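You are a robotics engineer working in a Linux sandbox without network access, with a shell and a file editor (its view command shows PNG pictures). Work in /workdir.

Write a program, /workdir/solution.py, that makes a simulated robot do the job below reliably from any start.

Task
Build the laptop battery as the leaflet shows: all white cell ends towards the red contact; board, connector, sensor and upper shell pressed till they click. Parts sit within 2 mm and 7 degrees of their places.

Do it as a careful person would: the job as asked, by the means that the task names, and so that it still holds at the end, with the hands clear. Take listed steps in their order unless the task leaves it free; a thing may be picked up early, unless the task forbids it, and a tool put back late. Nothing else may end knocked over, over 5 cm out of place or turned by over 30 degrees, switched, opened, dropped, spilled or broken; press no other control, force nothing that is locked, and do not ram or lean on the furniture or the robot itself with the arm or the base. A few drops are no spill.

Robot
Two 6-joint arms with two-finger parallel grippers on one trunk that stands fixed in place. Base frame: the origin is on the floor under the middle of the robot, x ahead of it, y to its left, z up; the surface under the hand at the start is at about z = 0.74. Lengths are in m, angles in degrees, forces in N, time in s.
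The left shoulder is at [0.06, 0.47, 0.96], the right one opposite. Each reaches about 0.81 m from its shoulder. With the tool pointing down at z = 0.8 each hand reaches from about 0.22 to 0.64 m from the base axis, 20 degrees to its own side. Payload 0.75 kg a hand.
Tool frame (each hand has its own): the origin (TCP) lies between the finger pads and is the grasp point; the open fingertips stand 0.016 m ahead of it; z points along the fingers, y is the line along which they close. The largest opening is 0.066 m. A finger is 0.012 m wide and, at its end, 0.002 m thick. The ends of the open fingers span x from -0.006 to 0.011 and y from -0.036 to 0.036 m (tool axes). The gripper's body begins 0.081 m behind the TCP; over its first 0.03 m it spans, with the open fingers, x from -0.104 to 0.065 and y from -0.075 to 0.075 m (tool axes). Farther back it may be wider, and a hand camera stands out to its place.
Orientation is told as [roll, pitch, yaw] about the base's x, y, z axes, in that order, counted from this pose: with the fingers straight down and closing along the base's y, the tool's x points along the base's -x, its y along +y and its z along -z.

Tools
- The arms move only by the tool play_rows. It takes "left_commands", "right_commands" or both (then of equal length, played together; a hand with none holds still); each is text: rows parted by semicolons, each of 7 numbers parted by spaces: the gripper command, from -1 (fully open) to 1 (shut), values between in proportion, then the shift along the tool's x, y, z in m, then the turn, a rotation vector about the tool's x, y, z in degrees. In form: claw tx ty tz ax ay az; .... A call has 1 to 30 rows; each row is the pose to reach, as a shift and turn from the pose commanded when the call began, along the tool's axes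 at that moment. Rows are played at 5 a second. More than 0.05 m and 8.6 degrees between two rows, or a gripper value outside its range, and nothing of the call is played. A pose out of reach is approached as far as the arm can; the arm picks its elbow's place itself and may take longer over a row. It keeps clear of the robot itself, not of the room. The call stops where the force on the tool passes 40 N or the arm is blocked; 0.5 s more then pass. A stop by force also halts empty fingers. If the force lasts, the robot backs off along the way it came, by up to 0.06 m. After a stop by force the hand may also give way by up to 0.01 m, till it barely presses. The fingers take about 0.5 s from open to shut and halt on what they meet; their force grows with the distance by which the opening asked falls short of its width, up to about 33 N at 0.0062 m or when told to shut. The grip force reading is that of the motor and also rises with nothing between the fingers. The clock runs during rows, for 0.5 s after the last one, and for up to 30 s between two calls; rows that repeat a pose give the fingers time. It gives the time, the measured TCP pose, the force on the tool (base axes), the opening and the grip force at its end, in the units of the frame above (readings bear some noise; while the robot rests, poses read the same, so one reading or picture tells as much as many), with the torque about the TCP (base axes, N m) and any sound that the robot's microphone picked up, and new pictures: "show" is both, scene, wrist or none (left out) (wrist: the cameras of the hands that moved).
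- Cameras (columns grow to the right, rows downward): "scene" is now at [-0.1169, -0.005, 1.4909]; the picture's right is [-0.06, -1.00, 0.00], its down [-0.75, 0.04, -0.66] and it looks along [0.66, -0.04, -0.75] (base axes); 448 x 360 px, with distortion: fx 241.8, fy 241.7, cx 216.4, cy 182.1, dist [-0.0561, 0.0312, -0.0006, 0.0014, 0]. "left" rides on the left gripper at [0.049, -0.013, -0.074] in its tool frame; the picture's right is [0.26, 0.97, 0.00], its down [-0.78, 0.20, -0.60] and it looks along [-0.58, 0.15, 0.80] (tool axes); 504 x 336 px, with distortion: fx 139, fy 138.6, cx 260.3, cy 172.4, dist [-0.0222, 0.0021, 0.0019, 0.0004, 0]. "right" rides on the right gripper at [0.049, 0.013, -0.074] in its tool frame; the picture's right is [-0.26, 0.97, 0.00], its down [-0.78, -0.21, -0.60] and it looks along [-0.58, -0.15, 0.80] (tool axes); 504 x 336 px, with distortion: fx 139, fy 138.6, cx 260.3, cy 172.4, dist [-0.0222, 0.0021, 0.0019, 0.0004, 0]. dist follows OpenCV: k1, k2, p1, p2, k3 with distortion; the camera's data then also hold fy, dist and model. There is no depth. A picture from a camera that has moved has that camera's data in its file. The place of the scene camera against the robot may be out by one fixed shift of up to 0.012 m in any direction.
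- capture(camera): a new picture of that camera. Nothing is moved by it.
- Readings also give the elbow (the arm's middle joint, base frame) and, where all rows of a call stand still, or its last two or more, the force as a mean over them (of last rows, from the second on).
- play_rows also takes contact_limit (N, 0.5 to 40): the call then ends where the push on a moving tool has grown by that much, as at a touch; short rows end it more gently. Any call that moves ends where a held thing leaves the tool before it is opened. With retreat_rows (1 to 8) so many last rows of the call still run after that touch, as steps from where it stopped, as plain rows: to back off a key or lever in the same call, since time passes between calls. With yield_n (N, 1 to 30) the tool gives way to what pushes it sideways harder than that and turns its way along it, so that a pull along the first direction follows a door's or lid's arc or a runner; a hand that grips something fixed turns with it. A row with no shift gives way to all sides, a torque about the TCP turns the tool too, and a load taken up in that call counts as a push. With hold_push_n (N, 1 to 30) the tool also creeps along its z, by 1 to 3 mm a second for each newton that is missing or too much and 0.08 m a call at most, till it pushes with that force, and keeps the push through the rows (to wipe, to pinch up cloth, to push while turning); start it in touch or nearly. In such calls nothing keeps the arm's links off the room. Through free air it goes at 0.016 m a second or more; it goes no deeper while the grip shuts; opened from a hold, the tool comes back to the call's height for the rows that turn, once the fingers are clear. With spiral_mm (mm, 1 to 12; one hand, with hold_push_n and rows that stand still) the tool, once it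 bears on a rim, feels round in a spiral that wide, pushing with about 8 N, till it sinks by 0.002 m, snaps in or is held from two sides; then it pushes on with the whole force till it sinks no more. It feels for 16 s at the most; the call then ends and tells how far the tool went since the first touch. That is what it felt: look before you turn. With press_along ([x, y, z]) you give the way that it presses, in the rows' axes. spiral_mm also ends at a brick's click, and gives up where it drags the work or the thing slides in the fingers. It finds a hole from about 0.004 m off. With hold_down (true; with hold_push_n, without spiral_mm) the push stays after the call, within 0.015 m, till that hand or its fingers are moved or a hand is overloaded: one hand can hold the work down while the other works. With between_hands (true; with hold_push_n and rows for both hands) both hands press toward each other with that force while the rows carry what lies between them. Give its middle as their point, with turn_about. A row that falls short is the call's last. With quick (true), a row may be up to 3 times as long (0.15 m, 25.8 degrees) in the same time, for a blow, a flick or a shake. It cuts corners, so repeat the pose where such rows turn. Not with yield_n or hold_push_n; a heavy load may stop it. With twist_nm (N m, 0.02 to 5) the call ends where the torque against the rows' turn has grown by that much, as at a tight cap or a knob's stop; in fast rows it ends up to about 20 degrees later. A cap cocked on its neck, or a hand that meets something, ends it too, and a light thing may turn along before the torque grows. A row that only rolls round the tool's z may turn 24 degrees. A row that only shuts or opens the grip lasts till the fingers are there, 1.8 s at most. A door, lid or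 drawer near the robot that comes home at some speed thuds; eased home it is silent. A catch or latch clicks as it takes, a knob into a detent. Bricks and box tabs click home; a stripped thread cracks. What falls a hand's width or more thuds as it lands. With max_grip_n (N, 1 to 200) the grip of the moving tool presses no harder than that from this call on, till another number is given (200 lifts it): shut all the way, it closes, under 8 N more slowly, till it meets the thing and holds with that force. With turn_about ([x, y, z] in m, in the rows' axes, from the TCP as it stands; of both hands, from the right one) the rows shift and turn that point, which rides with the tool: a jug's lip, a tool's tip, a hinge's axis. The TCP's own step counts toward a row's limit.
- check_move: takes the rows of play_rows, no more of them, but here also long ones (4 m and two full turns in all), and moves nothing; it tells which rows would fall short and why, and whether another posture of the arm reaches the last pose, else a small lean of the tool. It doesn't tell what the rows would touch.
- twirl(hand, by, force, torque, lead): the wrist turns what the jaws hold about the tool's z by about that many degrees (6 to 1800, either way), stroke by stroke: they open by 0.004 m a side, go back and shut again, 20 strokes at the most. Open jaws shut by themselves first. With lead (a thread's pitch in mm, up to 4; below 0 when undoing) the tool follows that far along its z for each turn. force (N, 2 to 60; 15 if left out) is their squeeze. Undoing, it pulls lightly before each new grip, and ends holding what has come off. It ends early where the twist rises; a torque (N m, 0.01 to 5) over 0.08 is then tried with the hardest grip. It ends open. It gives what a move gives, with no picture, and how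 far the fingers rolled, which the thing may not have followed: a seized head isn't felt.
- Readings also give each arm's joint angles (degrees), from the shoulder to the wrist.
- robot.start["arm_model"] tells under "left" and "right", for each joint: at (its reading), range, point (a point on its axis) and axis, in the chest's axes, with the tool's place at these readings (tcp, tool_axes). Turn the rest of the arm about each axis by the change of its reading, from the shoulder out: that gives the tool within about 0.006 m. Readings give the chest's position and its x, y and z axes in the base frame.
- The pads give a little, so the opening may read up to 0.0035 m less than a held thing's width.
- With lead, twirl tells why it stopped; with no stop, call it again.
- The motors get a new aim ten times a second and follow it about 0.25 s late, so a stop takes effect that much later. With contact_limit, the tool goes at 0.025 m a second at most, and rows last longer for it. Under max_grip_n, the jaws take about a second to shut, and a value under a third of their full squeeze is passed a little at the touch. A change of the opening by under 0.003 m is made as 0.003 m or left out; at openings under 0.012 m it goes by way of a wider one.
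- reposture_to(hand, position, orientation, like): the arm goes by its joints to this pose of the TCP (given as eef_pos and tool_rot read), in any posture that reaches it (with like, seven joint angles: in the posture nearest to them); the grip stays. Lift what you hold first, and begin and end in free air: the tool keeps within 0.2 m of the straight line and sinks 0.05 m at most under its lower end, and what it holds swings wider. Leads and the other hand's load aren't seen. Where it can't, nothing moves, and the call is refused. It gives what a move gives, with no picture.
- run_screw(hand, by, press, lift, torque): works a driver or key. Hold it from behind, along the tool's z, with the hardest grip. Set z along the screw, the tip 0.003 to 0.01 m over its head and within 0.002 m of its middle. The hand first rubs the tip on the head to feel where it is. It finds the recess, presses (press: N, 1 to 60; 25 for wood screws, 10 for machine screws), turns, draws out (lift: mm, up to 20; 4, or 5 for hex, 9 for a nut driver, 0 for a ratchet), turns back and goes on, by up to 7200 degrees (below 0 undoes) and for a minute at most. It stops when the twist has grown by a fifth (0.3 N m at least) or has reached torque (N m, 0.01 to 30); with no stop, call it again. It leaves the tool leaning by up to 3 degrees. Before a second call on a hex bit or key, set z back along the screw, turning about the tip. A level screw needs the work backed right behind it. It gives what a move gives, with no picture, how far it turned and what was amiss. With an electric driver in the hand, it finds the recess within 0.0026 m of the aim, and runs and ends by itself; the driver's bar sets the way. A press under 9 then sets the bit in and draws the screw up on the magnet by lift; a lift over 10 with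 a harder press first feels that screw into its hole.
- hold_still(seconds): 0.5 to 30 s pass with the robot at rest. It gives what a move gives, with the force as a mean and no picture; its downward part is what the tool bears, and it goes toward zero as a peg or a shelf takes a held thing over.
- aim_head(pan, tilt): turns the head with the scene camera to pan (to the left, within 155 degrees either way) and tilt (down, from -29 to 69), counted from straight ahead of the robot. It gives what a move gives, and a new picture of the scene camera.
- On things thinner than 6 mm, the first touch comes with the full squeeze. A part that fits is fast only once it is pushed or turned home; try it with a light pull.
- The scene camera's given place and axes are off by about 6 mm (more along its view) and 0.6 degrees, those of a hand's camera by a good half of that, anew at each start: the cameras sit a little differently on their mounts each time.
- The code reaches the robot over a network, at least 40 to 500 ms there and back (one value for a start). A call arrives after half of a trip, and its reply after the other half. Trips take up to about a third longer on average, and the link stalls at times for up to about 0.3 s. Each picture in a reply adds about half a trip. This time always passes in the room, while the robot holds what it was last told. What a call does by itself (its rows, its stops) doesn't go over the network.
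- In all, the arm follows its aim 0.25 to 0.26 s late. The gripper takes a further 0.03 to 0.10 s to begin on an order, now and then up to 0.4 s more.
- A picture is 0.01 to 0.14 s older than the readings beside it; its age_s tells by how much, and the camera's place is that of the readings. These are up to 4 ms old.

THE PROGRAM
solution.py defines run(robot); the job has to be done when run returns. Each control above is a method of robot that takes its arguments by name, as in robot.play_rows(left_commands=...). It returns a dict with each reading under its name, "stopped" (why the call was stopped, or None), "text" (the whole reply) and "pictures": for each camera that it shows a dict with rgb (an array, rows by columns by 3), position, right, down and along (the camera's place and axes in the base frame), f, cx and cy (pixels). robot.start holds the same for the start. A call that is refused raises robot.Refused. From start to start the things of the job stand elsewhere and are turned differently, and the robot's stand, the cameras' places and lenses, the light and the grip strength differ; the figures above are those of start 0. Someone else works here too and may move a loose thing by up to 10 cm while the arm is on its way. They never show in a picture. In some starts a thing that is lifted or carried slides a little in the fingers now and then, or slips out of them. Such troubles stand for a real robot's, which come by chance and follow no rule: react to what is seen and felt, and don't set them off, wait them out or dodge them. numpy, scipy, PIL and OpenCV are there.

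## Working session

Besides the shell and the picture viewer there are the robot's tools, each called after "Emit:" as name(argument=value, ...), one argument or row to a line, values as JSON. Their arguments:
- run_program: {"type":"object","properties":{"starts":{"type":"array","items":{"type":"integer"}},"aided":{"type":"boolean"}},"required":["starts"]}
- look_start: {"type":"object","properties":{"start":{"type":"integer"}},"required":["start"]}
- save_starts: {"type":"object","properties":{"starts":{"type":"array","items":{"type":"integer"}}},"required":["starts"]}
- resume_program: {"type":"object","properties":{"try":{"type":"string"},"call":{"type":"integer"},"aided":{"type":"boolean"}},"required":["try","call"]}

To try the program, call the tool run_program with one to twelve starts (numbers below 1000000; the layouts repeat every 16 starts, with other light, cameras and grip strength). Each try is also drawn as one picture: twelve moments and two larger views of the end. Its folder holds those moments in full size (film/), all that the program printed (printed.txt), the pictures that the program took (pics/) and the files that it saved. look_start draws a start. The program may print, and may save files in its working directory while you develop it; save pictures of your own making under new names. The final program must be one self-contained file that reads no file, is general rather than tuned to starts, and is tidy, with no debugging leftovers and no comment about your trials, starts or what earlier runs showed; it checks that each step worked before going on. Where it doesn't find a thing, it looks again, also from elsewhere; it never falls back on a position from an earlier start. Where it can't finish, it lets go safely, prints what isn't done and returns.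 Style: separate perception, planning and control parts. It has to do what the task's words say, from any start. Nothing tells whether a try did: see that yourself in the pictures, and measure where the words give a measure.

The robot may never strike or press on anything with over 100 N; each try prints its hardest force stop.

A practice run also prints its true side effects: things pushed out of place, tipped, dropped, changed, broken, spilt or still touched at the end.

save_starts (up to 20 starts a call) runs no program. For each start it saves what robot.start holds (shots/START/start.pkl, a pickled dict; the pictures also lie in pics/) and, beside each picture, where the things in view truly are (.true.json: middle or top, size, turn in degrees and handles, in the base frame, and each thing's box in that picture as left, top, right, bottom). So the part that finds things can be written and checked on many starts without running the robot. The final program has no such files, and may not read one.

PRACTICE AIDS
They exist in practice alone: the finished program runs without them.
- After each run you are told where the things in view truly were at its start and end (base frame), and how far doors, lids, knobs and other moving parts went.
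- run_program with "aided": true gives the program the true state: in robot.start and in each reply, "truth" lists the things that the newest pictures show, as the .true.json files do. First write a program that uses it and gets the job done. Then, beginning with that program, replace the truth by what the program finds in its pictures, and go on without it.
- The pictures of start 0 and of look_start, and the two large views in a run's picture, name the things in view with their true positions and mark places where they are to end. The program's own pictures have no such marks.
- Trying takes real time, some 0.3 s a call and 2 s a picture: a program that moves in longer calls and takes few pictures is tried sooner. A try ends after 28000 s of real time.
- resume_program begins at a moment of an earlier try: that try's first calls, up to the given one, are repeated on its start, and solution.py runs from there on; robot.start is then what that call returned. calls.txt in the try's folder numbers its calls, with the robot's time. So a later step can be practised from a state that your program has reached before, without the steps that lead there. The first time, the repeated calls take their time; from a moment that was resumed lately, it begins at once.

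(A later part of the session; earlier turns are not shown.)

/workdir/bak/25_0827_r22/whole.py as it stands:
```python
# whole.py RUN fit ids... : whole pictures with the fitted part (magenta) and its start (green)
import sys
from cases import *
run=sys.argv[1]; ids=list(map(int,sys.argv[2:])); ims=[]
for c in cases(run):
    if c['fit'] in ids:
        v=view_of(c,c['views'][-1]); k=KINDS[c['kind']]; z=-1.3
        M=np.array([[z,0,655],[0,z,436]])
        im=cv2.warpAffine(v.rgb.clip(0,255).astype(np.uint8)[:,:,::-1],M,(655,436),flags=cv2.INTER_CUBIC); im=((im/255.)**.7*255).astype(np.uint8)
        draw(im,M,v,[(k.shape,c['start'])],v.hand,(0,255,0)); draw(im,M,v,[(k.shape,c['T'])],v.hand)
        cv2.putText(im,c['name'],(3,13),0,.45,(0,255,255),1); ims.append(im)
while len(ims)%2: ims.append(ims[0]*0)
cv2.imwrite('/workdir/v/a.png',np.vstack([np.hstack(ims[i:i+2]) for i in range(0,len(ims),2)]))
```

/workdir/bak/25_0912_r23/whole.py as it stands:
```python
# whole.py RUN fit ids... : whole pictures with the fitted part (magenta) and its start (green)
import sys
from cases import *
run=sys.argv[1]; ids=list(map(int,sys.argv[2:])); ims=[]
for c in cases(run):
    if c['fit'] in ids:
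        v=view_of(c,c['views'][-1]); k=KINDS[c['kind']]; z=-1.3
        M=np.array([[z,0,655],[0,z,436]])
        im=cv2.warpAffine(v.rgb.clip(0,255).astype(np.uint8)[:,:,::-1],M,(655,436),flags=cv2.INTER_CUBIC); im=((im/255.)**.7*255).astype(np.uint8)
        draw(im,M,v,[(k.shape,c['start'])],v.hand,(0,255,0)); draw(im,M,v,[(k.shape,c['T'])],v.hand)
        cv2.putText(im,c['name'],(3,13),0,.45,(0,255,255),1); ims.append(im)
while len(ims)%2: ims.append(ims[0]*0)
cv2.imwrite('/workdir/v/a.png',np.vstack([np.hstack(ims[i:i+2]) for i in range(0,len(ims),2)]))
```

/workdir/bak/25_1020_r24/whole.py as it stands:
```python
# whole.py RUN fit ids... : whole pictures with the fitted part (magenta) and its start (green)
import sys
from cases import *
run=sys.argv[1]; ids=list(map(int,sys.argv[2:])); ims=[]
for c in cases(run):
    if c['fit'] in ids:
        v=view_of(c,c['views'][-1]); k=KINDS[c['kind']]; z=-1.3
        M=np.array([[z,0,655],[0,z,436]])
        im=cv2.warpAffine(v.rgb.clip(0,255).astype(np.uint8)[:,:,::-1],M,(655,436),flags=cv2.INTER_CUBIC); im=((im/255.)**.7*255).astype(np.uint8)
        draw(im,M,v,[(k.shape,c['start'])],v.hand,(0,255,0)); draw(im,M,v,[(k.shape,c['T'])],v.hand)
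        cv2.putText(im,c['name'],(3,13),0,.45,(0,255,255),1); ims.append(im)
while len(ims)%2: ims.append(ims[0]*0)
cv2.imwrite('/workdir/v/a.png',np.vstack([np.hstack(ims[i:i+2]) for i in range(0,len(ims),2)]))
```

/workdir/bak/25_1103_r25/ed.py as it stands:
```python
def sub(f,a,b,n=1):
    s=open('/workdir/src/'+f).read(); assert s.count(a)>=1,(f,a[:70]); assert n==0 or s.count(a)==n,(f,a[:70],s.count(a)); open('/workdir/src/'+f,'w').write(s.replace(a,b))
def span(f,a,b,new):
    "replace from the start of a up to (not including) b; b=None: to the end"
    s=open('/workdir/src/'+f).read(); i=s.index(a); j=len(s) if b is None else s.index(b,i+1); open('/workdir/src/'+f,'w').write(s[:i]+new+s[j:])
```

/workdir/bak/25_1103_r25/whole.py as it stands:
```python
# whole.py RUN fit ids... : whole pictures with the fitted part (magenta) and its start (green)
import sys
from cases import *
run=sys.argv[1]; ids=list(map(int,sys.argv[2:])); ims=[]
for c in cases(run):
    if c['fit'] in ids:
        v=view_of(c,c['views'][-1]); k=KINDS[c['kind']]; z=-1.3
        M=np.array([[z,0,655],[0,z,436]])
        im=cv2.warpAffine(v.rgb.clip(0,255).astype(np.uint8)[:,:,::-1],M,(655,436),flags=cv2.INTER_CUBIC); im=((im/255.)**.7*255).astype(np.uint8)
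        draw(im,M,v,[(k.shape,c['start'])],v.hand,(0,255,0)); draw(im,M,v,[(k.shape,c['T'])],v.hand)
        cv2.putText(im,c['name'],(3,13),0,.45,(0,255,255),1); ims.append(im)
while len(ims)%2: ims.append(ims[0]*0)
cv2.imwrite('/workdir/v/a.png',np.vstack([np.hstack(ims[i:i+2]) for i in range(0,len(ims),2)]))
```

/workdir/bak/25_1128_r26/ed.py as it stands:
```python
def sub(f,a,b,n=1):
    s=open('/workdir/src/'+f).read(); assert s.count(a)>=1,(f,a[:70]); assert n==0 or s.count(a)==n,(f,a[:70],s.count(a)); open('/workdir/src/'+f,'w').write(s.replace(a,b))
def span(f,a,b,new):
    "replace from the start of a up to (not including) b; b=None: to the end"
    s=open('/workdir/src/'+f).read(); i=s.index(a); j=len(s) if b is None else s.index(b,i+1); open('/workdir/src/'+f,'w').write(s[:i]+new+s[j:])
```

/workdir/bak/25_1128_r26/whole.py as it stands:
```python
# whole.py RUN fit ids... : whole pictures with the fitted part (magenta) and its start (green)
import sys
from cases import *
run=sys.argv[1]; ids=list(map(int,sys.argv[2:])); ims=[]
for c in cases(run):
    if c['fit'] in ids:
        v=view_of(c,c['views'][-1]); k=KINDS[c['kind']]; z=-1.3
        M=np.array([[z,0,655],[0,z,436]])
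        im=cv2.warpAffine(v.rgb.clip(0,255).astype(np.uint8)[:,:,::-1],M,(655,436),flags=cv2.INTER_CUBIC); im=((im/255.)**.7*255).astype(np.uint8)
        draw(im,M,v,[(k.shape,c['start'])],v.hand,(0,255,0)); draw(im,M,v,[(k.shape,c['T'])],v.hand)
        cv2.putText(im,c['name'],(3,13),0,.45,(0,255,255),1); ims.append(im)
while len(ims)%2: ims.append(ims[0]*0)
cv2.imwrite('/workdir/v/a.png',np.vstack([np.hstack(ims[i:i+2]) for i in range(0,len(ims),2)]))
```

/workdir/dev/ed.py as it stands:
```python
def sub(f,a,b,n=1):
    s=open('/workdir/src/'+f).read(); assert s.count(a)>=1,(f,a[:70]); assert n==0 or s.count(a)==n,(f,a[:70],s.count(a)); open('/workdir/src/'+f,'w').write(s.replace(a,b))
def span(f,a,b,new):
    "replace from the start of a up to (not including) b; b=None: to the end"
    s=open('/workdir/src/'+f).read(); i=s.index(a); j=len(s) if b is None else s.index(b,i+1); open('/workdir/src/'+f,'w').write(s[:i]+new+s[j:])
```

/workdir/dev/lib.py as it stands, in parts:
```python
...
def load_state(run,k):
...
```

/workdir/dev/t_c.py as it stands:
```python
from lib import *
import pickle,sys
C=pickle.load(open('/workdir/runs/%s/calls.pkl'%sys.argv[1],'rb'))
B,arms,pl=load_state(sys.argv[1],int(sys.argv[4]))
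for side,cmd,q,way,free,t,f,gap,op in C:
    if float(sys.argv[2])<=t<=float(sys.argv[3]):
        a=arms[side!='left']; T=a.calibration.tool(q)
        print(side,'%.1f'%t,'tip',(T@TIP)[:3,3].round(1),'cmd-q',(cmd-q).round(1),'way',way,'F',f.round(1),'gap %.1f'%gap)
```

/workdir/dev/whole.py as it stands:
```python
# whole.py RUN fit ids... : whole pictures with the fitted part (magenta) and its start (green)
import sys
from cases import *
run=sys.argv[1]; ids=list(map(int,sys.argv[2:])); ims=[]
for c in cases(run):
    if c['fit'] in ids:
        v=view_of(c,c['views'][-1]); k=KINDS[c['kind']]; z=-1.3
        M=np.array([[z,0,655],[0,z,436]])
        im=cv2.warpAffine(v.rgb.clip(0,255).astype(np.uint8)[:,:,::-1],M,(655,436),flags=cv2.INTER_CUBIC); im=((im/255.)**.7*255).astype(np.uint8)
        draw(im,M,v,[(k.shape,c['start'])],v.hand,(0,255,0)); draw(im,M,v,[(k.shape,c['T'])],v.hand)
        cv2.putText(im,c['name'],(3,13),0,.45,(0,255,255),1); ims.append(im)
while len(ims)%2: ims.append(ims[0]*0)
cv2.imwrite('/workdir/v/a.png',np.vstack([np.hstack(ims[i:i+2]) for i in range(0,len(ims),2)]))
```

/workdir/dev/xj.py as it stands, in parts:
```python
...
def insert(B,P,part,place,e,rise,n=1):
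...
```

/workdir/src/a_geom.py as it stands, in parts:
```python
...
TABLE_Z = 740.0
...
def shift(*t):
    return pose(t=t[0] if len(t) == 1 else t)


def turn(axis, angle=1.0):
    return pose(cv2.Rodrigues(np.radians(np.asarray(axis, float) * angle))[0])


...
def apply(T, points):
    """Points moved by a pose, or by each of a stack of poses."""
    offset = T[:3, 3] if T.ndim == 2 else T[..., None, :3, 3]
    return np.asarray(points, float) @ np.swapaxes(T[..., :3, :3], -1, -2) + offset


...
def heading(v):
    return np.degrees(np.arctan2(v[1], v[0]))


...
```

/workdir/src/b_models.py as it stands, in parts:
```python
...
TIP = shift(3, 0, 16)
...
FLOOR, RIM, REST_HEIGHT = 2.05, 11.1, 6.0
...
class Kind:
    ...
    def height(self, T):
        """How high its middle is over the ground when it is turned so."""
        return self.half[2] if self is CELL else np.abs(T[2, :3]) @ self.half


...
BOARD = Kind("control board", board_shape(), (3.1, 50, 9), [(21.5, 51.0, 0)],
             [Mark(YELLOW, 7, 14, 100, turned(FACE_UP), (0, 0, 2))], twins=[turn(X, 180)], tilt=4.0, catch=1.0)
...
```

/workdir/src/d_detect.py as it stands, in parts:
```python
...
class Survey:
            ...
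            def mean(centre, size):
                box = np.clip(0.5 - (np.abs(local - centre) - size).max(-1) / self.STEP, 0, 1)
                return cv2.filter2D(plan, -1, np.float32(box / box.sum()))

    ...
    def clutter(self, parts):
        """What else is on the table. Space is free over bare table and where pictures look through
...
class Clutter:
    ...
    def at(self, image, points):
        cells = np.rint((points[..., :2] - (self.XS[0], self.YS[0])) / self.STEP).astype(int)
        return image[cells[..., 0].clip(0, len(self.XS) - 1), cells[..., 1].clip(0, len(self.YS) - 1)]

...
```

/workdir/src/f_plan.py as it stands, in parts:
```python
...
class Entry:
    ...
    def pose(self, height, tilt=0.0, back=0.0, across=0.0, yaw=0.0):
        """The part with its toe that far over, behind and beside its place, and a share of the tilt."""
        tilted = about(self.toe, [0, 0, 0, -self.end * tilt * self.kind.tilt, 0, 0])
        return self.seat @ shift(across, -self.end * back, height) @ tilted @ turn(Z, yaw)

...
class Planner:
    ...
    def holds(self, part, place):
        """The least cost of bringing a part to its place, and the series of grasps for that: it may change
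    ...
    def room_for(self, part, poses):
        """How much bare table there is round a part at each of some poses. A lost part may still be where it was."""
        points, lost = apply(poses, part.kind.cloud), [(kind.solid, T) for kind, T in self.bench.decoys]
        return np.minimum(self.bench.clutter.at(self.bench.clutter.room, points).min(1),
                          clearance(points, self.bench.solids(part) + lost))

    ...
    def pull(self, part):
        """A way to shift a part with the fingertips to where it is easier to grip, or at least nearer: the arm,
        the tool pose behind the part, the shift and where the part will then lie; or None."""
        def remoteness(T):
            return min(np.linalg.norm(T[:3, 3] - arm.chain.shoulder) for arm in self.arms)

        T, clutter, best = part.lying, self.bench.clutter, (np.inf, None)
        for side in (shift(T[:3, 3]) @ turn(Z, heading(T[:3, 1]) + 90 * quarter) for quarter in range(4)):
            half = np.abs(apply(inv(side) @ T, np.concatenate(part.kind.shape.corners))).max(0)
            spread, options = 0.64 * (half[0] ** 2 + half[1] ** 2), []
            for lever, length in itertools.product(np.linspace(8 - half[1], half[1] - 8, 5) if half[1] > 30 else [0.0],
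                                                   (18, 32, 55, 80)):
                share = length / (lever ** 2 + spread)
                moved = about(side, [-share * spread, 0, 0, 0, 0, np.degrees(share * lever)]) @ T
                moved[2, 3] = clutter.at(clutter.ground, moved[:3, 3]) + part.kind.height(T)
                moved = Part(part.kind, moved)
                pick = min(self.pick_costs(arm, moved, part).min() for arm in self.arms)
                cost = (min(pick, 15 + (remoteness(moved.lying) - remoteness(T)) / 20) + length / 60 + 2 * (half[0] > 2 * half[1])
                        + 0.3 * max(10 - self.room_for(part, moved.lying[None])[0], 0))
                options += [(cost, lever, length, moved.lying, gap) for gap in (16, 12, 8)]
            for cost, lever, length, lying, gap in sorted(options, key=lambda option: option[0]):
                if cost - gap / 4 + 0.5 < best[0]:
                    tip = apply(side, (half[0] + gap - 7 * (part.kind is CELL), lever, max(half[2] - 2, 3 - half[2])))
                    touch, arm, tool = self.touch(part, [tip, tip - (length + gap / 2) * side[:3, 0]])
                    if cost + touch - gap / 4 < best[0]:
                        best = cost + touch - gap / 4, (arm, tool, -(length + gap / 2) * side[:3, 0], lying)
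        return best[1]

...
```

```bash
cd /workdir && sed -n '/STEP 4/,$p' runs/026_start163/log.txt | grep -v "fit .* shell\|pins\|window" | sed 's/truth \(held\|lying\|offered\) err\(.*\) tool.*tilt/   err\2 T/' | cut -c1-150 | sed -n '/^\[211/,/^\[230/p' | head -50;  sed -n '/STEP 4/,$p' runs/026_start163/log.txt | grep " fit" | awk '{print $1,$4}' | tr '\n' ' ' | cut -c1-900; dev/py dev/t_c.py 026_start163 470 506 4
```

```text
[211 469]  fit 130 lying control board agr 0.34 len 851 [2.5 0.1 -5.9 0.2 -7.5 9.0] share 0.72 [0.0]
[211 469]       err [0.3 1.1 1.2] T 91 
[211 469]  fit 131 lying control board agr 0.33 len 854 [2.5 0.1 -4.5 -0.0 -1.7 9.1] share 0.72 [0.0]
[211 469]       err [0.4 1.1 1.6] T 91 
[211 469]  fit 132 lying control board agr 0.22 len 944 [-3.0 -8.1 -3.1 0.3 -1.8 9.2] share -0.08 [0.0]
[211 469]       err [-2.0 32.8 3.0] T 91 
[211 469]  fit 133 lying control board agr 0.33 len 855 [0.9 -19.9 -4.5 -0.0 -1.7 9.1] share 0.72 [0.0]
[211 469]       err [0.4 1.1 1.6] T 91 
[211 469]  fit 134 lying control board agr 0.33 len 855 [4.1 20.0 -4.5 0.0 -1.7 9.1] share 0.72 [0.0]
[211 469]       err [0.4 1.1 1.6] T 91 
[211 469]  fit 135 lying control board agr 0.23 len 708 [8.4 8.3 -2.8 -0.1 -0.8 9.0] share 0.58 [0.0]
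[211 469]       err [3.0 -30.6 3.3] T 91 
[211 469] plan control board 8.8 (right,False) (left,True) [570.4 -132.9 744.6]
[213 477]  fit 136 lying control board agr 0.24 len 507 [0.2 -2.3 0.5 -1.4 4.1 -0.2] share 0.25 [0.0]
[213 477]       err [0.6 -1.2 2.2] T 91 
[213 477]  fit 137 lying control board agr 0.25 len 515 [0.1 -3.9 -2.3 -1.5 0.5 -0.3] share 0.23 [0.0]
[213 477]       err [0.5 -2.8 3.8] T 91 
[213 477]  fit 138 lying control board agr 0.17 len 413 [0.7 -13.4 -1.9 -0.6 0.2 0.1] share -0.20 [0.0]
[213 477]       err [-2.1 27.5 4.2] T 91 
[213 477]  fit 139 lying control board agr 0.17 len 415 [-0.9 5.3 -1.1 -0.9 0.3 -0.0] share -0.21 [0.0]
[213 477]       err [-2.1 26.3 5.0] T 91 
[213 477]  fit 140 lying control board agr 0.25 len 518 [-1.5 15.5 -1.8 -1.7 0.5 -0.3] share 0.22 [0.0]
[213 477]       err [0.4 -3.4 4.3] T 91 
[213 477]  fit 141 lying control board agr 0.13 len 700 [-0.8 3.7 -1.2 -1.1 -0.0 -0.4] share -2.13 [0.0]
[213 477]       err [2.7 -35.1 4.9] T 91 UNSEEN
[214 480]  fit 142 lying control board agr 0.26 len 1057 [0.1 1.3 -1.4 0.1 1.4 0.0] share 0.16 [0.0]
[214 480]       err [0.5 -1.5 2.4] T 91 
[214 480]  fit 143 lying control board agr 0.26 len 1067 [0.0 0.8 -3.2 -1.4 1.0 0.0] share 0.15 [0.0]
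[214 480]       err [0.5 -2.0 2.9] T 91 
[218 485] at the grasp right [-2.4 1.6 -2.7]
[220 488] gap 0.0 of 18.0
[220 488] TROUBLE the fingers have not got the control board
[222 491] plan control board 5.8 (right,False) (left,True) [570.5 -136.0 745.9]
[224 499]  fit 144 lying control board agr 0.33 len 803 [0.5 3.3 -1.2 2.1 -7.7 0.3] share 0.54 [0.0]
[224 499]       err [0.9 1.3 1.6] T 93 
[224 499]  fit 145 lying control board agr 0.31 len 807 [0.4 3.2 -3.9 -0.2 -3.2 0.3] share 0.53 [0.0]
[224 499]       err [0.9 1.1 2.2] T 93 
[224 499]  fit 146 lying control board agr 0.28 len 620 [1.0 -5.3 -3.1 0.1 -3.0 0.3] share 0.37 [0.0]
[224 499]       err [-1.5 32.6 3.0] T 93 
[224 499]  fit 147 lying control board agr 0.31 len 808 [1.9 -16.7 -3.9 -0.2 -3.2 0.3] share 0.53 [0.0]
[224 499]       err [0.9 1.2 2.2] T 93 
[224 499]  fit 148 lying control board agr 0.21 len 764 [1.6 -8.8 -2.6 -0.7 -2.3 0.3] share 0.23 [0.0]
[224 499]       err [3.6 -30.8 3.5] T 93 
[224 499]  fit 149 lying control board agr 0.21 len 764 [0.1 11.1 -2.5 -0.7 -2.3 0.3] share 0.23 [0.0]
[224 499]       err [3.6 -30.8 3.6] T 93 
[225 502]  fit 150 lying control board agr 0.32 len 1652 [0.1 0.2 -1.0 0.6 -2.5 -0.1] share 0.55 [0.0]
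[225 502]       err [1.1 1.3 1.2] T 93 
[225 502]  fit 151 lying control board agr 0.31 len 1657 [0.1 0.1 -4.5 -0.1 -3.8 -0.0] share 0.53 [0.0]
[225 502]       err [1.1 1.3 1.6] T 93 
[227 505] STOPPED stopped in row 3 (right hand): the force on the tool passed its limit at 41 N (the readings are from after the stop); the commanded 
[183 103 [183 104 [183 105 [183 106 [183 107 [183 108 [192 109 [192 110 [192 111 [192 112 [192 113 [192 114 [193 115 [193 116 [193 117 [193 118 [193 119 [202 120 [202 121 [202 122 [202 123 [202 124 [203 125 [203 126 [203 127 [203 128 [203 129 [211 130 [211 131 [211 132 [211 133 [211 134 [211 135 [213 136 [213 137 [213 138 [213 139 [213 140 [213 141 [214 142 [214 143 [224 144 [224 145 [224 146 [224 147 [224 148 [224 149 [225 150 [225 151 [232 152 [232 153 [232 154 [232 155 [232 156 [232 157 [233 158 [233 159 [255 160 [255 161 [255 162 [255 163 [255 164 [255 165 [256 166 [256 167 [265 168 [265 169 [265 170 [265 171 [265 172 [265 173 [266 174 [266 175 [278 176 [278 177 [278 178 [278 179 [278 180 [278 181 [279 182 [279 183 [308 184 [308 185 [308 186 [308 187 [308 188 [308 189 [309 190 [309 191 [309 192 [309 193 [309 194 [309 195 [310 196 [310 197 [322 198 [322 199 [322 200 [322 201 [322 202 
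right 475.4 tip [ 571.7 -188.7  781.6] cmd-q [ 0.  -2.  -0.8 -0.   0.4 -0. ] way [-1. -1.  1.  1.  1. -1.] F [14.8  6.3 -5.8  0.  -0.1 -0. ] gap 30.0
right 477.4 tip [ 573.7 -194.7  784.5] cmd-q [-0.1 -2.5  0.3  0.5 -0.1 -0.5] way [-1. -1.  1.  1.  1. -1.] F [14.1  5.8 -5.4 -0.1 -0.3 -0. ] gap 30.0
right 480.0 tip [ 572.4 -187.1  759.1] cmd-q [-0.  -0.5 -1.3 -0.1  0.7  0.3] way [ 1.  1. -1. -1.  1.  1.] F [-14.8  -6.1   3.3   0.2  -0.2  -0.1] gap 26.9
right 481.8 tip [ 574.  -184.7  755.7] cmd-q [ 0.  -0.7 -0.9  0.2  0.4  0.3] way [ 1.  1. -1.  1.  1.  1.] F [-11.7  -5.5   2.8  -0.1  -0.1   0. ] gap 26.9
right 483.2 tip [ 576.1 -183.1  748.1] cmd-q [ 0.3 -0.7 -0.2  0.3 -0.6  0.2] way [ 1.  1. -1.  1. -1.  1.] F [-12.2  -5.8   4.   -0.1   0.1   0.1] gap 27.1
right 484.2 tip [ 576.2 -182.7  748.2] cmd-q [ 0.3 -2.3  0.3  0.2 -0.2  0.1] way [ 1. -1.  1.  1. -1. -1.] F [19.1  8.1 -4.5 -0.1  0.2  0.1] gap 26.9
right 485.2 tip [ 575.9 -183.   748.1] cmd-q [ 0.3 -0.2 -0.4 -0.4  0.4  0.2] way [ 1.  1.  1. -1. -1.  1.] F [-2.3 -1.3  5.   0.1 -0.1 -0.1] gap 26.4
right 486.2 tip [ 575.7 -183.1  748.3] cmd-q [-0.  -1.5 -0.6  0.1  0.2  0. ] way [0. 0. 0. 0. 0. 0.] F [ 2.8  2.2 -3.1  0.1 -0.2 -0.1] gap 26.9
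right 488.0 tip [ 575.8 -182.7  748.5] cmd-q [-0.  -1.5 -0.5 -0.   0.1  0.3] way [0. 0. 0. 0. 0. 0.] F [ 9.6  4.9 -2.4 -0.2  0.2  0.1] gap 0.0
right 489.2 tip [ 575.8 -182.7  748.6] cmd-q [-0.  -1.5 -0.5 -0.   0.1  0.3] way [0. 0. 0. 0. 0. 0.] F [ 9.5  3.6 -2.8 -0.1  0.2  0.1] gap 0.0
right 491.2 tip [ 576.5 -196.8  785.1] cmd-q [ 0.  -2.5 -0.2 -0.2  0.3  0.2] way [-1. -1.  1. -1.  1.  0.] F [15.9  5.5 -5.8  0.1 -0.2 -0.1] gap 0.0
right 496.1 tip [ 574.2 -189.6  849.3] cmd-q [ 0.2 -0.9 -0.6 -0.2  0.5  0.6] way [ 1.  1.  1.  1. -1. -1.] F [5.6 1.8 1.9 0.  0.2 0. ] gap 30.0
right 498.9 tip [ 577.  -188.2  793. ] cmd-q [ 0.3 -0.3 -0.1  0.1 -0.1  0.2] way [ 1.  1.  1.  1. -1. -1.] F [ 6.5  2.5  5.6 -0.5  0.1 -0.1] gap 30.0
right 501.7 tip [ 593.  -184.3  794.1] cmd-q [ 0.9  0.6  1.2  1.1 -0.6 -0.6] way [ 1. -1.  1. -1. -1. -1.] F [ 5.8  2.3 18.5 -1.9 -0.1 -0.4] gap 26.9
right 503.9 tip [ 595.3 -184.   793.5] cmd-q [ 1.3  3.2  1.6  2.2 -0.6 -0.8] way [ 1.  1.  1.  1. -1. -1.] F [-0.3 -1.9 37.4 -3.8 -0.4 -0.8] gap 26.9
right 505.1 tip [ 594.8 -183.7  794.4] cmd-q [ 1.6  4.   1.7  2.7 -0.5 -1.2] way [ 1.  1.  1.  1. -1. -1.] F [-5.9 -1.9  2.3 -0.5 -0.3 -0.2] gap 26.9
```

```bash
cd /workdir && dev/py dev/whole.py 026_start163 130 142 150 166 && echo done
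```

```text
done
```

View /workdir/v/a.png

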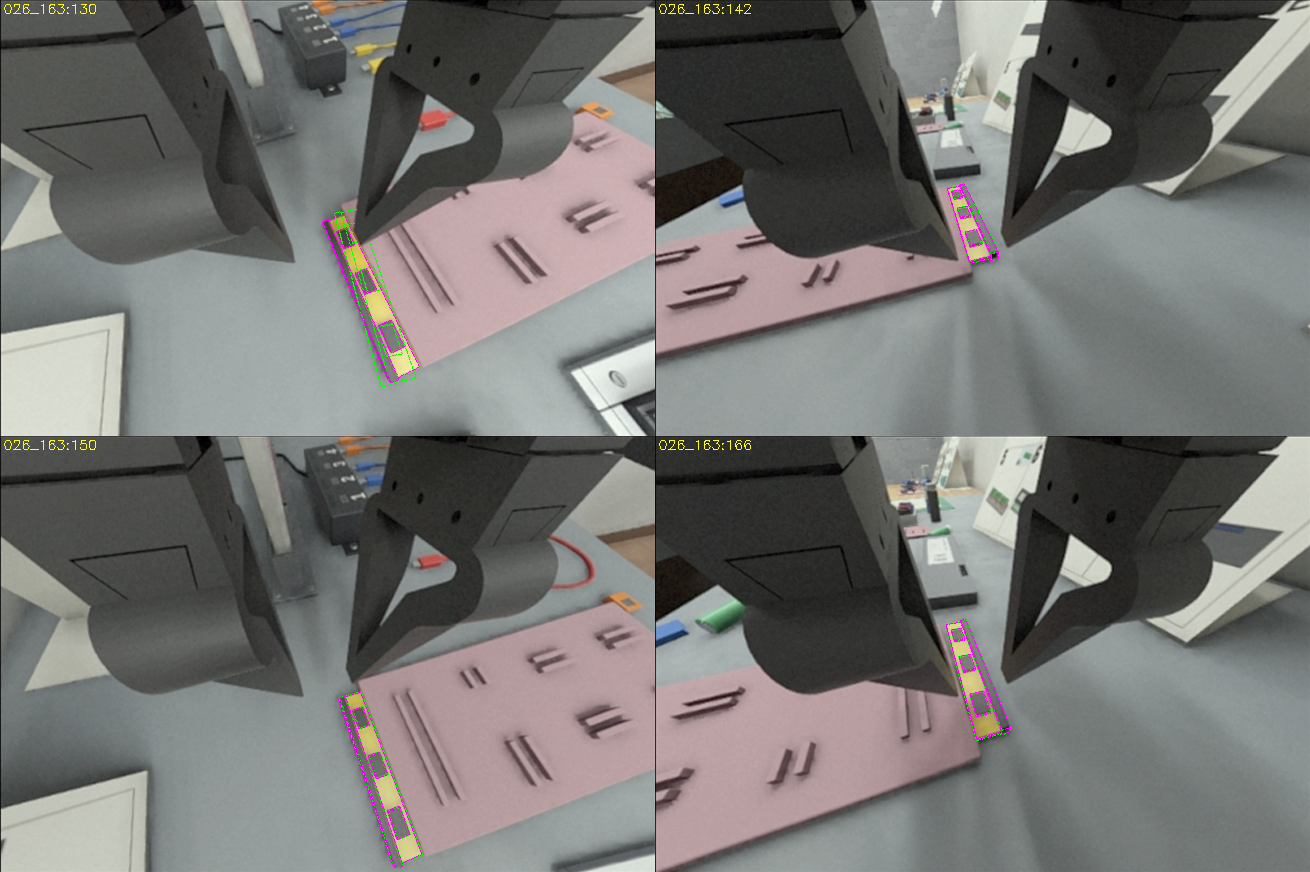

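```bash
cd /workdir && sed -n '/^class Survey/,$p' src/d_detect.py
```

```text
class Survey:
    """Pictures of the table from many places, taken together. Known bodies are left out of
    account; those of the backdrop may have something lying on them."""

    STEP = 2.5
    XS, YS = np.arange(200, 800, STEP), np.arange(-600, 600, STEP)

    def __init__(self, views, known, backdrop=()):
        self.views, self.known, self.backdrop = views, known, list(backdrop)
        self.open = [self.open_pixels(view, view.hand + known) for view in views]
        self.tones = [tones(view.rgb) for view in views]
        self.on_rest = cv2.blur(np.float32(self.plan(PINK, level(self.XS, self.YS, TABLE_Z + 6)) > 0.25), (17, 17))

    @staticmethod
    def open_pixels(view, bodies):
        """1 where a picture shows none of the bodies."""
        grid = np.stack(np.meshgrid(np.arange(1, view.width, 3), np.arange(1, view.height, 3)), -1)
        free = np.isinf(cast(bodies, view.pose[:3, 3], view.rays(grid))[0]).reshape(grid.shape[:2])
        return cv2.resize(cv2.erode(np.float32(free), np.ones((3, 3))), (view.width, view.height))

    def sharpness(self, view, points):
        """Pixels for each square mm of table at these points."""
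        rays = points - view.pose[:3, 3]
        return view.lens[0, 0] ** 2 * np.abs(rays[..., 2]) / np.linalg.norm(rays, axis=-1) ** 3

    def plan(self, colour, points):
        """How much the pictures together show a colour at a grid of points."""
        total, weight = 0.0, 0.01
        for view, seen, free in zip(self.views, self.tones, self.open):
            trust = np.minimum(self.sharpness(view, points), 0.15) * sample(view, free, points)
            total, weight = total + trust * sample(view, nearness(seen, colour), points), weight + trust
        return np.float32(total / weight)

    def marks(self, mark, count, liking):
        """The likeliest places of a mark, as poses, and how much each is on a rest."""
        points, half = level(self.XS, self.YS, TABLE_Z + mark.height), np.array([mark.width, mark.length]) / 2
        plan, yaws, scores = self.plan(mark.colour, points), np.arange(0, 180, 6), []
        span = np.arange(-int(half[1] / self.STEP) - 8, int(half[1] / self.STEP) + 9) * self.STEP
        for yaw in yaws:
            local = apply(turn(Z, -yaw), level(span, span, 0.0))[..., :2]

            def mean(centre, size):
                box = np.clip(0.5 - (np.abs(local - centre) - size).max(-1) / self.STEP, 0, 1)
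                return cv2.filter2D(plan, -1, np.float32(box / box.sum()))

            flanks = [mean(side * (half + 7) * axis, np.where(axis, 3, half)) for axis in np.eye(2) for side in (-1, 1)]
            scores.append(mean(0, half) - 0.5 * np.max(flanks, 0) - 0.6 * np.mean(flanks, 0))
        best, yaw = np.max(scores, 0), yaws[np.argmax(scores, 0)]
        best *= np.exp(3 * liking(points, self.on_rest))
        for _ in range(count):
            cell = np.unravel_index(best.argmax(), best.shape)
            spot = shift(points[cell]) @ turn(Z, yaw[cell])
            yield spot, float(self.on_rest[cell])
            best[(np.abs(apply(inv(spot), points)[..., :2]) < half * (1, 1.5) + (6, 0)).all(-1)] = -1

    def judge(self, kind, mark, spot, grounds):
        """How well the pictures' tones and edges bear out a part at a spot, and its pose."""
        point = spot[None, None, :3, 3]
        worth = [float((self.sharpness(view, point) * sample(view, free, point))[0, 0])
                 for view, free in zip(self.views, self.open)]
        views = [self.views[k] for k in np.argsort(worth)[::-1][:3] if worth[k] > 0]
        best = -1.0, spot
        for rest, ground in itertools.product(mark.rests, grounds):
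            T = spot @ rest @ shift(np.negative(mark.middle))
            T[2, 3] = TABLE_Z + ground + kind.height(T)
            shares = [likeness(view, (kind.shape, T), view.hand + self.known + self.backdrop, 6) for view in views]
            shares = [share[1] for share in shares if share]
            if shares and np.median(shares) > best[0]:
                best = np.median(shares), T
        share, T = best
        return share + 2 * (self.edges_seen(kind, T, views) - 0.15 if share > -0.5 else 0), T

    def edges_seen(self, kind, T, views):
        """How well a part's edges agree with the pictures, each of which may be a little out."""
        def place(x):
            return [(kind.shape, about(shift(T[:3, 3]), x) @ T)]

        fits = [Fit([(view, place, view.hand + self.known + self.backdrop)], (4, 4, 1.5, 0.3, 0.3, 5), reach=500.0)
                for view in views]
        fits = [fit.search((1.6, 0.8), 300).rate(fit.outlines()) for fit in fits]
        return np.median([fit.agreement for fit in fits if fit.length] or [0.15])

    def find(self, kind, mark, count, liking):
        """Scores and poses of things that may be parts of a kind; liking(points, on_rest) adds to the score."""
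        for spot, on_rest in self.marks(mark, count, liking):
            in_shell = any(shape.clearance(apply(inv(T), np.r_[spot[:2, 3], TABLE_Z])) < 0.1 for shape, T in self.backdrop)
            grounds = (FLOOR, RIM) if in_shell else (REST_HEIGHT * min(1, 2.5 * on_rest),)
            score, T = self.judge(kind, mark, spot, grounds)
            yield score + liking(spot[:3, 3], on_rest), T

    def clutter(self, parts):
        """What else is on the table. Space is free over bare table and where pictures look through
        it at bare table. That makes thin things too low, and wide ones that hide nothing too high."""
        plain = [(np.abs(seen - tones(TABLE_TONE)) < (0.09, 0.09, 0.2)).all(-1) * free
                 for seen, free in zip(self.tones, self.open)]
        pink = [np.float32(nearness(seen, PINK) > 0.3) * free for seen, free in zip(self.tones, self.open)]
        bare = list(map(np.maximum, plain, pink))

        def share(images, height):
            points = level(Clutter.XS, Clutter.YS, TABLE_Z + height)
            shown, seen = (sum(map(sample, self.views, each, itertools.repeat(points))) for each in (images, self.open))
            return shown / (seen + 0.1)

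        known = np.any([shape.clearance(apply(inv(T), level(Clutter.XS, Clutter.YS, T[2, 3]))) < 18
                        for shape, T in parts], 0)
        low = share(bare, 3) > 0.35
        standing, heights = ~low & ~known & (np.cumsum(low, 0) > 2), np.zeros(low.shape, np.float32)
        flat = cv2.erode(np.uint8(standing & (np.cumsum(low[::-1], 0)[::-1] > 12)), np.ones((15, 15)))
        flat = cv2.dilate(flat, np.ones((25, 25))) > 0
        for height in range(10, 130, 8):
            points = level(Clutter.XS, Clutter.YS, TABLE_Z + height)
            through = [cv2.erode(sample(view, image, points), np.ones((3, 3))) for view, image in zip(self.views, bare)]
            standing &= cv2.erode(share(bare, height), np.ones((3, 3))) < 0.35
            heights[standing & (np.max(through, 0) < 0.9)] = 1.2 * height + 10
            standing &= ~flat
        rests = cv2.morphologyEx(np.uint8(share(pink, REST_HEIGHT) > 0.4), cv2.MORPH_CLOSE, np.ones((9, 9))) > 0
        return Clutter(heights, known | (share(plain, 3) > 0.45), rests)


class Clutter:
    """Maps of how high other things may stand on the table, of how much of it is bare, and of the rests.
    Posts, which stand alone and are easily tipped, are told from the others."""

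    STEP = 6.0
    XS, YS = np.arange(200, 800, STEP), np.arange(-600, 600, STEP)

    def __init__(self, heights, bare, rests):
        _, labels, stats, _ = cv2.connectedComponentsWithStats(np.uint8(heights > 0), connectivity=4)
        alone = stats[labels, cv2.CC_STAT_AREA] < 80
        self.posts, self.others = self.sloped(heights * alone), self.sloped(heights * ~alone)
        self.room = cv2.distanceTransform(np.uint8(bare & ~rests), cv2.DIST_L2, 3) * self.STEP
        self.ground = TABLE_Z + REST_HEIGHT * cv2.blur(np.float32(rests), (3, 3))

    def sloped(self, heights):
        heights = cv2.dilate(heights, np.ones((3, 3)))
        for _ in range(12):
            heights = np.maximum(heights, cv2.dilate(heights, np.ones((3, 3))) - 2 * self.STEP)
        return heights

    def at(self, image, points):
        cells = np.rint((points[..., :2] - (self.XS[0], self.YS[0])) / self.STEP).astype(int)
        return image[cells[..., 0].clip(0, len(self.XS) - 1), cells[..., 1].clip(0, len(self.YS) - 1)]

    def depth(self, points):
        """How deep each set of points reaches into what may stand there; posts count most."""
        posts, others = (np.where(heights > 0, TABLE_Z + heights - points[..., 2], 0).max(-1).clip(0)
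                         for heights in (self.at(self.posts, points), self.at(self.others, points)))
        return posts + 0.3 * others

    def cost(self, tips, body):
        """For a stack of hands: what it costs to have the fingertips in a rest and the body in other things."""
        sunk = (self.at(self.ground, tips) - tips[..., 2].clip(TABLE_Z)).max(-1).clip(0)
        return 0.35 * sunk ** 2 + 0.3 * self.depth(body)
```

```bash
cd /workdir && for r in runs/0{19,2?}_start{83,99,115,131,147}; do [ -f $r/log.txt ] && echo $r && sed -n '/STEP 4/,/STEP 5/p' $r/log.txt | grep "plan\|TROUBLE\|pull\|gap\|at the" | cut -c1-110 | head -12; done 2>/dev/null | tail -70; echo; grep -c "] pull " runs/02[3-6]*/log.txt | tr '\n' ' '
```

```text
runs/019_start83
[228 475] plan control board inf None [637.0 -137.5 743.1]
[228 475] pull right [653.7 -157.7 758.2] [0.5 0.1 -0.8] [-63.0 0.0 -0.0]
[234 492] pulled [-1.9 -0.8 -0.4]
[238 498] plan control board 7.6 (right,False) (left,True) [601.4 -138.9 741.8]
[239 502] plan control board 18.3 (right,False) (left,True) [599.3 -140.5 745.0]
[239 502] pull right [621.3 -158.1 762.8] [0.2 0.1 -1.0] [-37.8 -4.3 -0.0]
[244 516] pulled [-0.9 0.0 2.1]
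[248 522] plan control board 4.0 (right,False) (left,True) [575.2 -144.3 743.9]
[258 542] at the grasp right [-3.2 -2.1 -9.4]
[258 542] TROUBLE the fingers do not get to the control board
[260 546] plan control board 4.6 (right,False) (left,True) [575.5 -144.5 744.1]
[262 552] plan control board 4.0 (right,False) (left,True) [575.5 -143.8 743.3]
runs/020_start99
[215 510] plan control board inf None [622.0 -130.0 743.1]
[215 510] pull right [639.3 -171.1 758.5] [0.4 0.1 -0.9] [-26.0 0.0 -0.0]
[216 515] plan control board inf None [627.4 -136.1 745.6]
[216 515] pull right [646.3 -176.3 762.6] [0.4 0.1 -0.9] [-63.0 -2.4 -0.0]
[221 528] pulled [-1.1 -1.5 4.5]
[225 534] TROUBLE the control board is not where it was seen
[238 576] plan control board 5.4 (right,False) (left,True) [572.0 -134.8 747.8]
[244 591] at the grasp right [0.2 -0.1 -4.1]
[246 594] gap 0.0 of 18.0
[246 594] TROUBLE the fingers have not got the control board
[248 598] plan control board 10.6 (right,False) (left,True) [572.7 -139.6 746.1]
[254 607] at the grasp right [-1.7 0.8 -4.2]
runs/021_start115
[171 400] plan control board inf None [624.5 -119.8 743.1]
[171 400] pull right [641.3 -122.3 757.4] [0.5 0.1 -0.8] [-62.7 -6.6 -0.0]
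[179 425] pulled [-1.0 -2.2 -0.5]
[183 431] plan control board 13.2 (right,False) (left,True) [591.6 -122.4 743.8]
[183 431] pull right [559.9 -110.7 760.9] [0.4 0.2 -0.9] [39.6 5.3 -0.0]
[191 448] pulled [-0.7 -6.0 -0.9]
[195 454] plan control board 7.8 (right,False) (left,True) [606.0 -120.4 744.0]
[204 470] at the grasp right [5.0 -11.6 -2.4]
[204 470] TROUBLE the fingers do not get to the control board
[206 474] plan control board 5.2 (right,False) (left,True) [606.8 -120.6 744.5]
[208 481] plan control board 6.7 (right,False) (left,True) [605.6 -123.7 746.0]
[209 484] plan control board 11.4 (right,False) (left,True) [605.7 -124.4 746.2]
runs/022_start131
[200 490] plan control board inf None [624.5 -130.0 743.1]
[200 490] pull right [640.5 -173.6 757.6] [0.4 0.1 -0.9] [-26.0 0.0 -0.0]
[201 493] plan control board inf None [632.1 -133.9 744.8]
[201 493] pull right [647.5 -155.8 759.8] [0.5 0.1 -0.8] [-26.0 -1.2 -0.0]
[206 506] pulled [0.4 -1.3 3.4]
[210 511] plan control board 4.9 (right,False) (left,True) [614.2 -133.1 745.5]
[214 522] at the grasp right [0.3 -0.3 0.0]
[215 524] gap 17.4 of 18.0
[216 526] plan control board 3.0 (right,False) (left,True) [612.3 -131.7 767.6]
[224 547] at the grasp left [-0.1 -0.5 0.1]
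[225 549] gap 4.2 of 6.2
[229 556] plan control board 0.6 (left,False) [368.5 34.6 833.5]
runs/025_start147
[168 374] plan control board inf None [624.5 -122.5 743.1]
[168 374] pull right [588.1 -85.3 754.8] [0.6 0.3 -0.8] [63.0 -0.0 -0.0]
[174 388] pulled [0.7 -5.8 -1.5]
[178 393] plan control board 8.7 (right,False) (left,True) [650.5 -126.0 744.4]
[186 412] at the grasp right [-0.3 0.3 0.5]
[187 414] gap 17.1 of 18.0
[188 416] plan control board 2.9 (right,False) (left,True) [650.3 -123.5 769.3]
[198 444] at the grasp left [0.3 -0.6 0.2]
[199 446] gap 4.2 of 6.2
[204 456] plan control board 0.6 (left,False) [365.1 29.5 828.3]
[217 479] regripped gap 3.8 [-0.8 0.1 0.5]

runs/023_start118/log.txt:2 runs/023_start119/log.txt:1 runs/023_start120/log.txt:1 runs/023_start124/log.txt:0 runs/023_start125/log.txt:0 runs/023_start126/log.txt:1 runs/023_start127/log.txt:0 runs/023_start128/log.txt:1 runs/023_start129/log.txt:0 runs/023_start132/log.txt:0 runs/023_start146/log.txt:13 runs/023_start155/log.txt:0 runs/024_start133/log.txt:0 runs/024_start134/log.txt:0 runs/024_start135/log.txt:1 runs/024_start136/log.txt:2 runs/024_start140/log.txt:0 runs/024_start141/log.txt:0 runs/024_start142/log.txt:2 runs/024_start143/log.txt:0 runs/024_start144/log.txt:2 runs/024_start145/log.txt:1 runs/024_start162/log.txt:1 runs/024_start171/log.txt:0 runs/025_start147/log.txt:1 runs/025_start148/log.txt:1 runs/025_start149/log.txt:0 runs/025_start150/log.txt:0 runs/025_start151/log.txt:0 runs/025_start161/log.txt:0 runs/026_start152/log.txt:0 runs/026_start153/log.txt:1 runs/026_start154/log.txt:1 runs/026_start156/log.txt:0 runs/026_start157/log.txt:0 runs/026_start158/log.txt:2 runs/026_start159/log.txt:0 runs/026_start160/log.txt:1 runs/026_start163/log.txt:3 runs/026_start164/log.txt:0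 runs/026_start178/log.txt:1 runs/026_start187/log.txt:4 
```

```bash
cd /workdir && cat dev/lib.py | head -40; cat > dev/t_pull2.py <<'E'
from lib import *
import sys
B,arms,pl=load_state('026_start163',4)
p=[q for q in B.parts if q.kind is BOARD][0]; T0=p.lying.copy()
g=B.clutter.ground; xs,ys=B.clutter.XS,B.clutter.YS
print('rest x range at y=-136:',xs[g[:,np.abs(ys+136).argmin()]>743][[0,-1]],'y range at x=540',ys[g[np.abs(xs-540).argmin()]>743])
for x,y,yaw in (629.5,-122,0),(636,-129,0),(614,-133,0),(600,-139,0),(586,-130,0),(570,-133,0),(565,-136,0):
    p.lying=shift(x,y,743.1)@turn(Z,yaw)@pose(T0[:3,:3])
    c,s=pl.holds(p,BOARD.places[0]); r=pl.pull(p)
    if r:
        a,tool,way,m=r; old=p.lying; p.lying=m; c2=pl.holds(p,BOARD.places[0])[0]
        print((x,y),'cost %.1f'%c,'->',a.side,(tool@TIP)[:3,3].round(),way.round(),'to',m[:3,3].round(),'heading %.0f -> %.0f'%(heading(old[:3,1]),heading(m[:3,1])),'cost %.1f'%c2)
    else: print((x,y),c,None)
E
dev/py dev/t_pull2.py
```

```text
import glob,pickle,sys,time,os,json
sys.path.insert(0,'/workdir/dev')
for _f in sorted(glob.glob('/workdir/src/[a-z]_*.py')): exec(compile(open(_f).read(),_f,'exec'))
from mont import mont,bgr,zoom
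np.set_printoptions(suppress=True,linewidth=200,precision=2)
if 'TABLE_TONE' not in globals(): TABLE_TONE=np.array([125.,132,138])
def overlay(view,bodies,others=(),crop=None,z=4,gamma=0.6,reach=400,col=(0,255,0)):
    o=Outline(view,bodies,others,reach)
    px=o.locate(o.edges(bodies))[0] if len(o.edge) else np.zeros((0,2))
    if crop is None:
        lo=np.maximum(px.min(0)-8,0).astype(int); hi=np.minimum(px.max(0)+8,[view.width,view.height]).astype(int); crop=(*lo,*hi)
    im=bgr({'rgb':view.rgb.clip(0,255).astype(np.uint8)},crop,z,False,gamma)
    for u,v in (px-crop[:2]+.5)*z:
        if 0<=u<im.shape[1] and 0<=v<im.shape[0]: im[int(v),int(u)]=col
    return im
def load(run): return pickle.load(open(glob.glob('/workdir/runs/%s/D.pkl'%run)[0],'rb'))
def pic(d): return d['o']['pictures'][d['side']]
def trace_fit(*a): pass
def trace_call(*a): pass
def note(*a): pass
def survey(s):
    D=load('012_start%d'%s); views=[]
    for d in D['views']:
        v=View(d['pic']); v.pose,v.tool,v.gap,v.q,v.side=d['pose'],d['tool'],d['gap'],d['q'],d['side']; views.append(v)
    S=View(D['scene']); S.rgb*=table_gain(S,D['shell'])
    for vs in(views[:9],views[9:]):
        g=np.median([table_gain(v,D['shell']) for v in vs[:4]],0)
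        for v in vs: v.rgb*=g
    return D,views,S
def truth_pose(t):
    T=shift(np.array(t['centre'])*1000); n=t['name']
    if 'contact' in n: return T@turn(Z,t['yaw'])
    if n in('control board','connector','heat sensor'): return T@turn(Z,t['yaw']+270)@turn(Y,t['tilt'])
    return T@turn(Z,t['yaw']+90)@turn(X,0)
def truth_parts(s):
    names={k.name:k for k in KINDS}; seen={}
    for f in sorted(glob.glob('/workdir/shots/%d/pics/*.true.json'%(s%16))):
        for t in json.load(open(f))['things']:
            if t['name'] in names: seen[tuple(t['centre'])]=(names[t['name']],truth_pose(t))
    return list(seen.values())
rest x range at y=-136: [344. 584.] y range at x=540 [-192. -186. -180. -174. -168. -162. -156. -150. -144. -138. -132. -126. -120. -114. -108. -102.  -96.  -90.  234.  240.  246.  252.  258.  264.  270.  276.  282.  288.  294.  300.  306.  312.]
(629.5, -122) cost inf -> right [ 654. -119.  744.] [-63.  -7.  -0.] to [ 575. -128.  749.] heading -84 -> -84 cost 4.3
(636, -129) cost inf -> right [ 665. -168.  744.] [-63.  -7.  -0.] to [ 610. -132.  743.] heading -84 -> -123 cost 5.5
(614, -133) cost inf -> right [585. -94. 744.] [63.  7. -0.] to [ 640. -130.  743.] heading -84 -> -123 cost 6.5
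(600, -139) cost 8.7 -> right [ 625. -136.  744.] [-40.  -4.  -0.] to [ 568. -142.  749.] heading -84 -> -84 cost 4.1
(586, -130) cost 15.4 -> right [ 613. -148.  744.] [-26.  -3.  -0.] to [ 572. -131.  749.] heading -84 -> -94 cost 4.1
(570, -133) cost 12.0 -> right [ 599. -172.  744.] [-26.  -3.  -0.] to [ 561. -134.  749.] heading -84 -> -97 cost 4.0
(565, -136) cost 13.1 -> right [ 594. -175.  744.] [-26.  -3.  -0.] to [ 556. -137.  749.] heading -84 -> -97 cost 3.9
```

```bash
cd /workdir && python3 - <<'E'
import sys; sys.path.insert(0,'dev')
from ed import *
sub('f_plan.py', '''        the tool pose behind the part, the shift and where the part will then lie; or None."""''', '''        the tool pose behind the part, the shift and where the part will then lie; or None.
        It will not get up on a rest, and close to one the fingers have no room."""''')
sub('f_plan.py', '''        T, clutter, best = part.lying, self.bench.clutter, (np.inf, None)
''', '''        def ground(T, margin=0):
            return clutter.at(clutter.ground, apply(T, part.kind.cloud + margin * np.sign(part.kind.cloud)))

        T, clutter, best = part.lying, self.bench.clutter, (np.inf, None)
        under = TABLE_Z + np.clip(T[2, 3] - part.kind.height(T) - TABLE_Z - 3, 0, 1) * REST_HEIGHT
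''')
sub('f_plan.py', '''                moved[2, 3] = clutter.at(clutter.ground, moved[:3, 3]) + part.kind.height(T)
''', '''                moved[2, 3] = min(np.median(ground(moved)), under) + part.kind.height(T)
''')
sub('f_plan.py', '''                        + 0.3 * max(10 - self.room_for(part, moved.lying[None])[0], 0))
''', '''                        + 0.3 * max(10 - self.room_for(part, moved.lying[None])[0], 0)
                        + 4 * np.mean(ground(moved.lying, 10) - under > 2))
''')
E
dev/py dev/t_pull2.py
```

```text
rest x range at y=-136: [344. 584.] y range at x=540 [-192. -186. -180. -174. -168. -162. -156. -150. -144. -138. -132. -126. -120. -114. -108. -102.  -96.  -90.  234.  240.  246.  252.  258.  264.  270.  276.  282.  288.  294.  300.  306.  312.]
(629.5, -122) cost inf -> right [ 659. -161.  744.] [-63.  -7.  -0.] to [ 603. -125.  743.] heading -84 -> -123 cost 5.6
(636, -129) cost inf -> right [ 665. -168.  744.] [-40.  -4.  -0.] to [ 621. -131.  743.] heading -84 -> -107 cost 7.6
(614, -133) cost inf -> right [585. -94. 744.] [63.  7. -0.] to [ 640. -130.  743.] heading -84 -> -123 cost 6.5
(600, -139) cost 8.7 -> right [ 571. -100.  744.] [26.  3. -0.] to [ 609. -138.  743.] heading -84 -> -97 cost 7.3
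(586, -130) cost 15.4 -> right [ 559. -112.  744.] [88.  9. -0.] to [ 649. -123.  743.] heading -84 -> -130 cost 5.6
(570, -133) cost 12.0 -> right [ 543. -115.  744.] [88.  9. -0.] to [ 633. -126.  743.] heading -84 -> -130 cost 4.7
(565, -136) cost 13.1 -> right [ 538. -118.  744.] [63.  7. -0.] to [ 608. -131.  743.] heading -84 -> -116 cost 5.8
```

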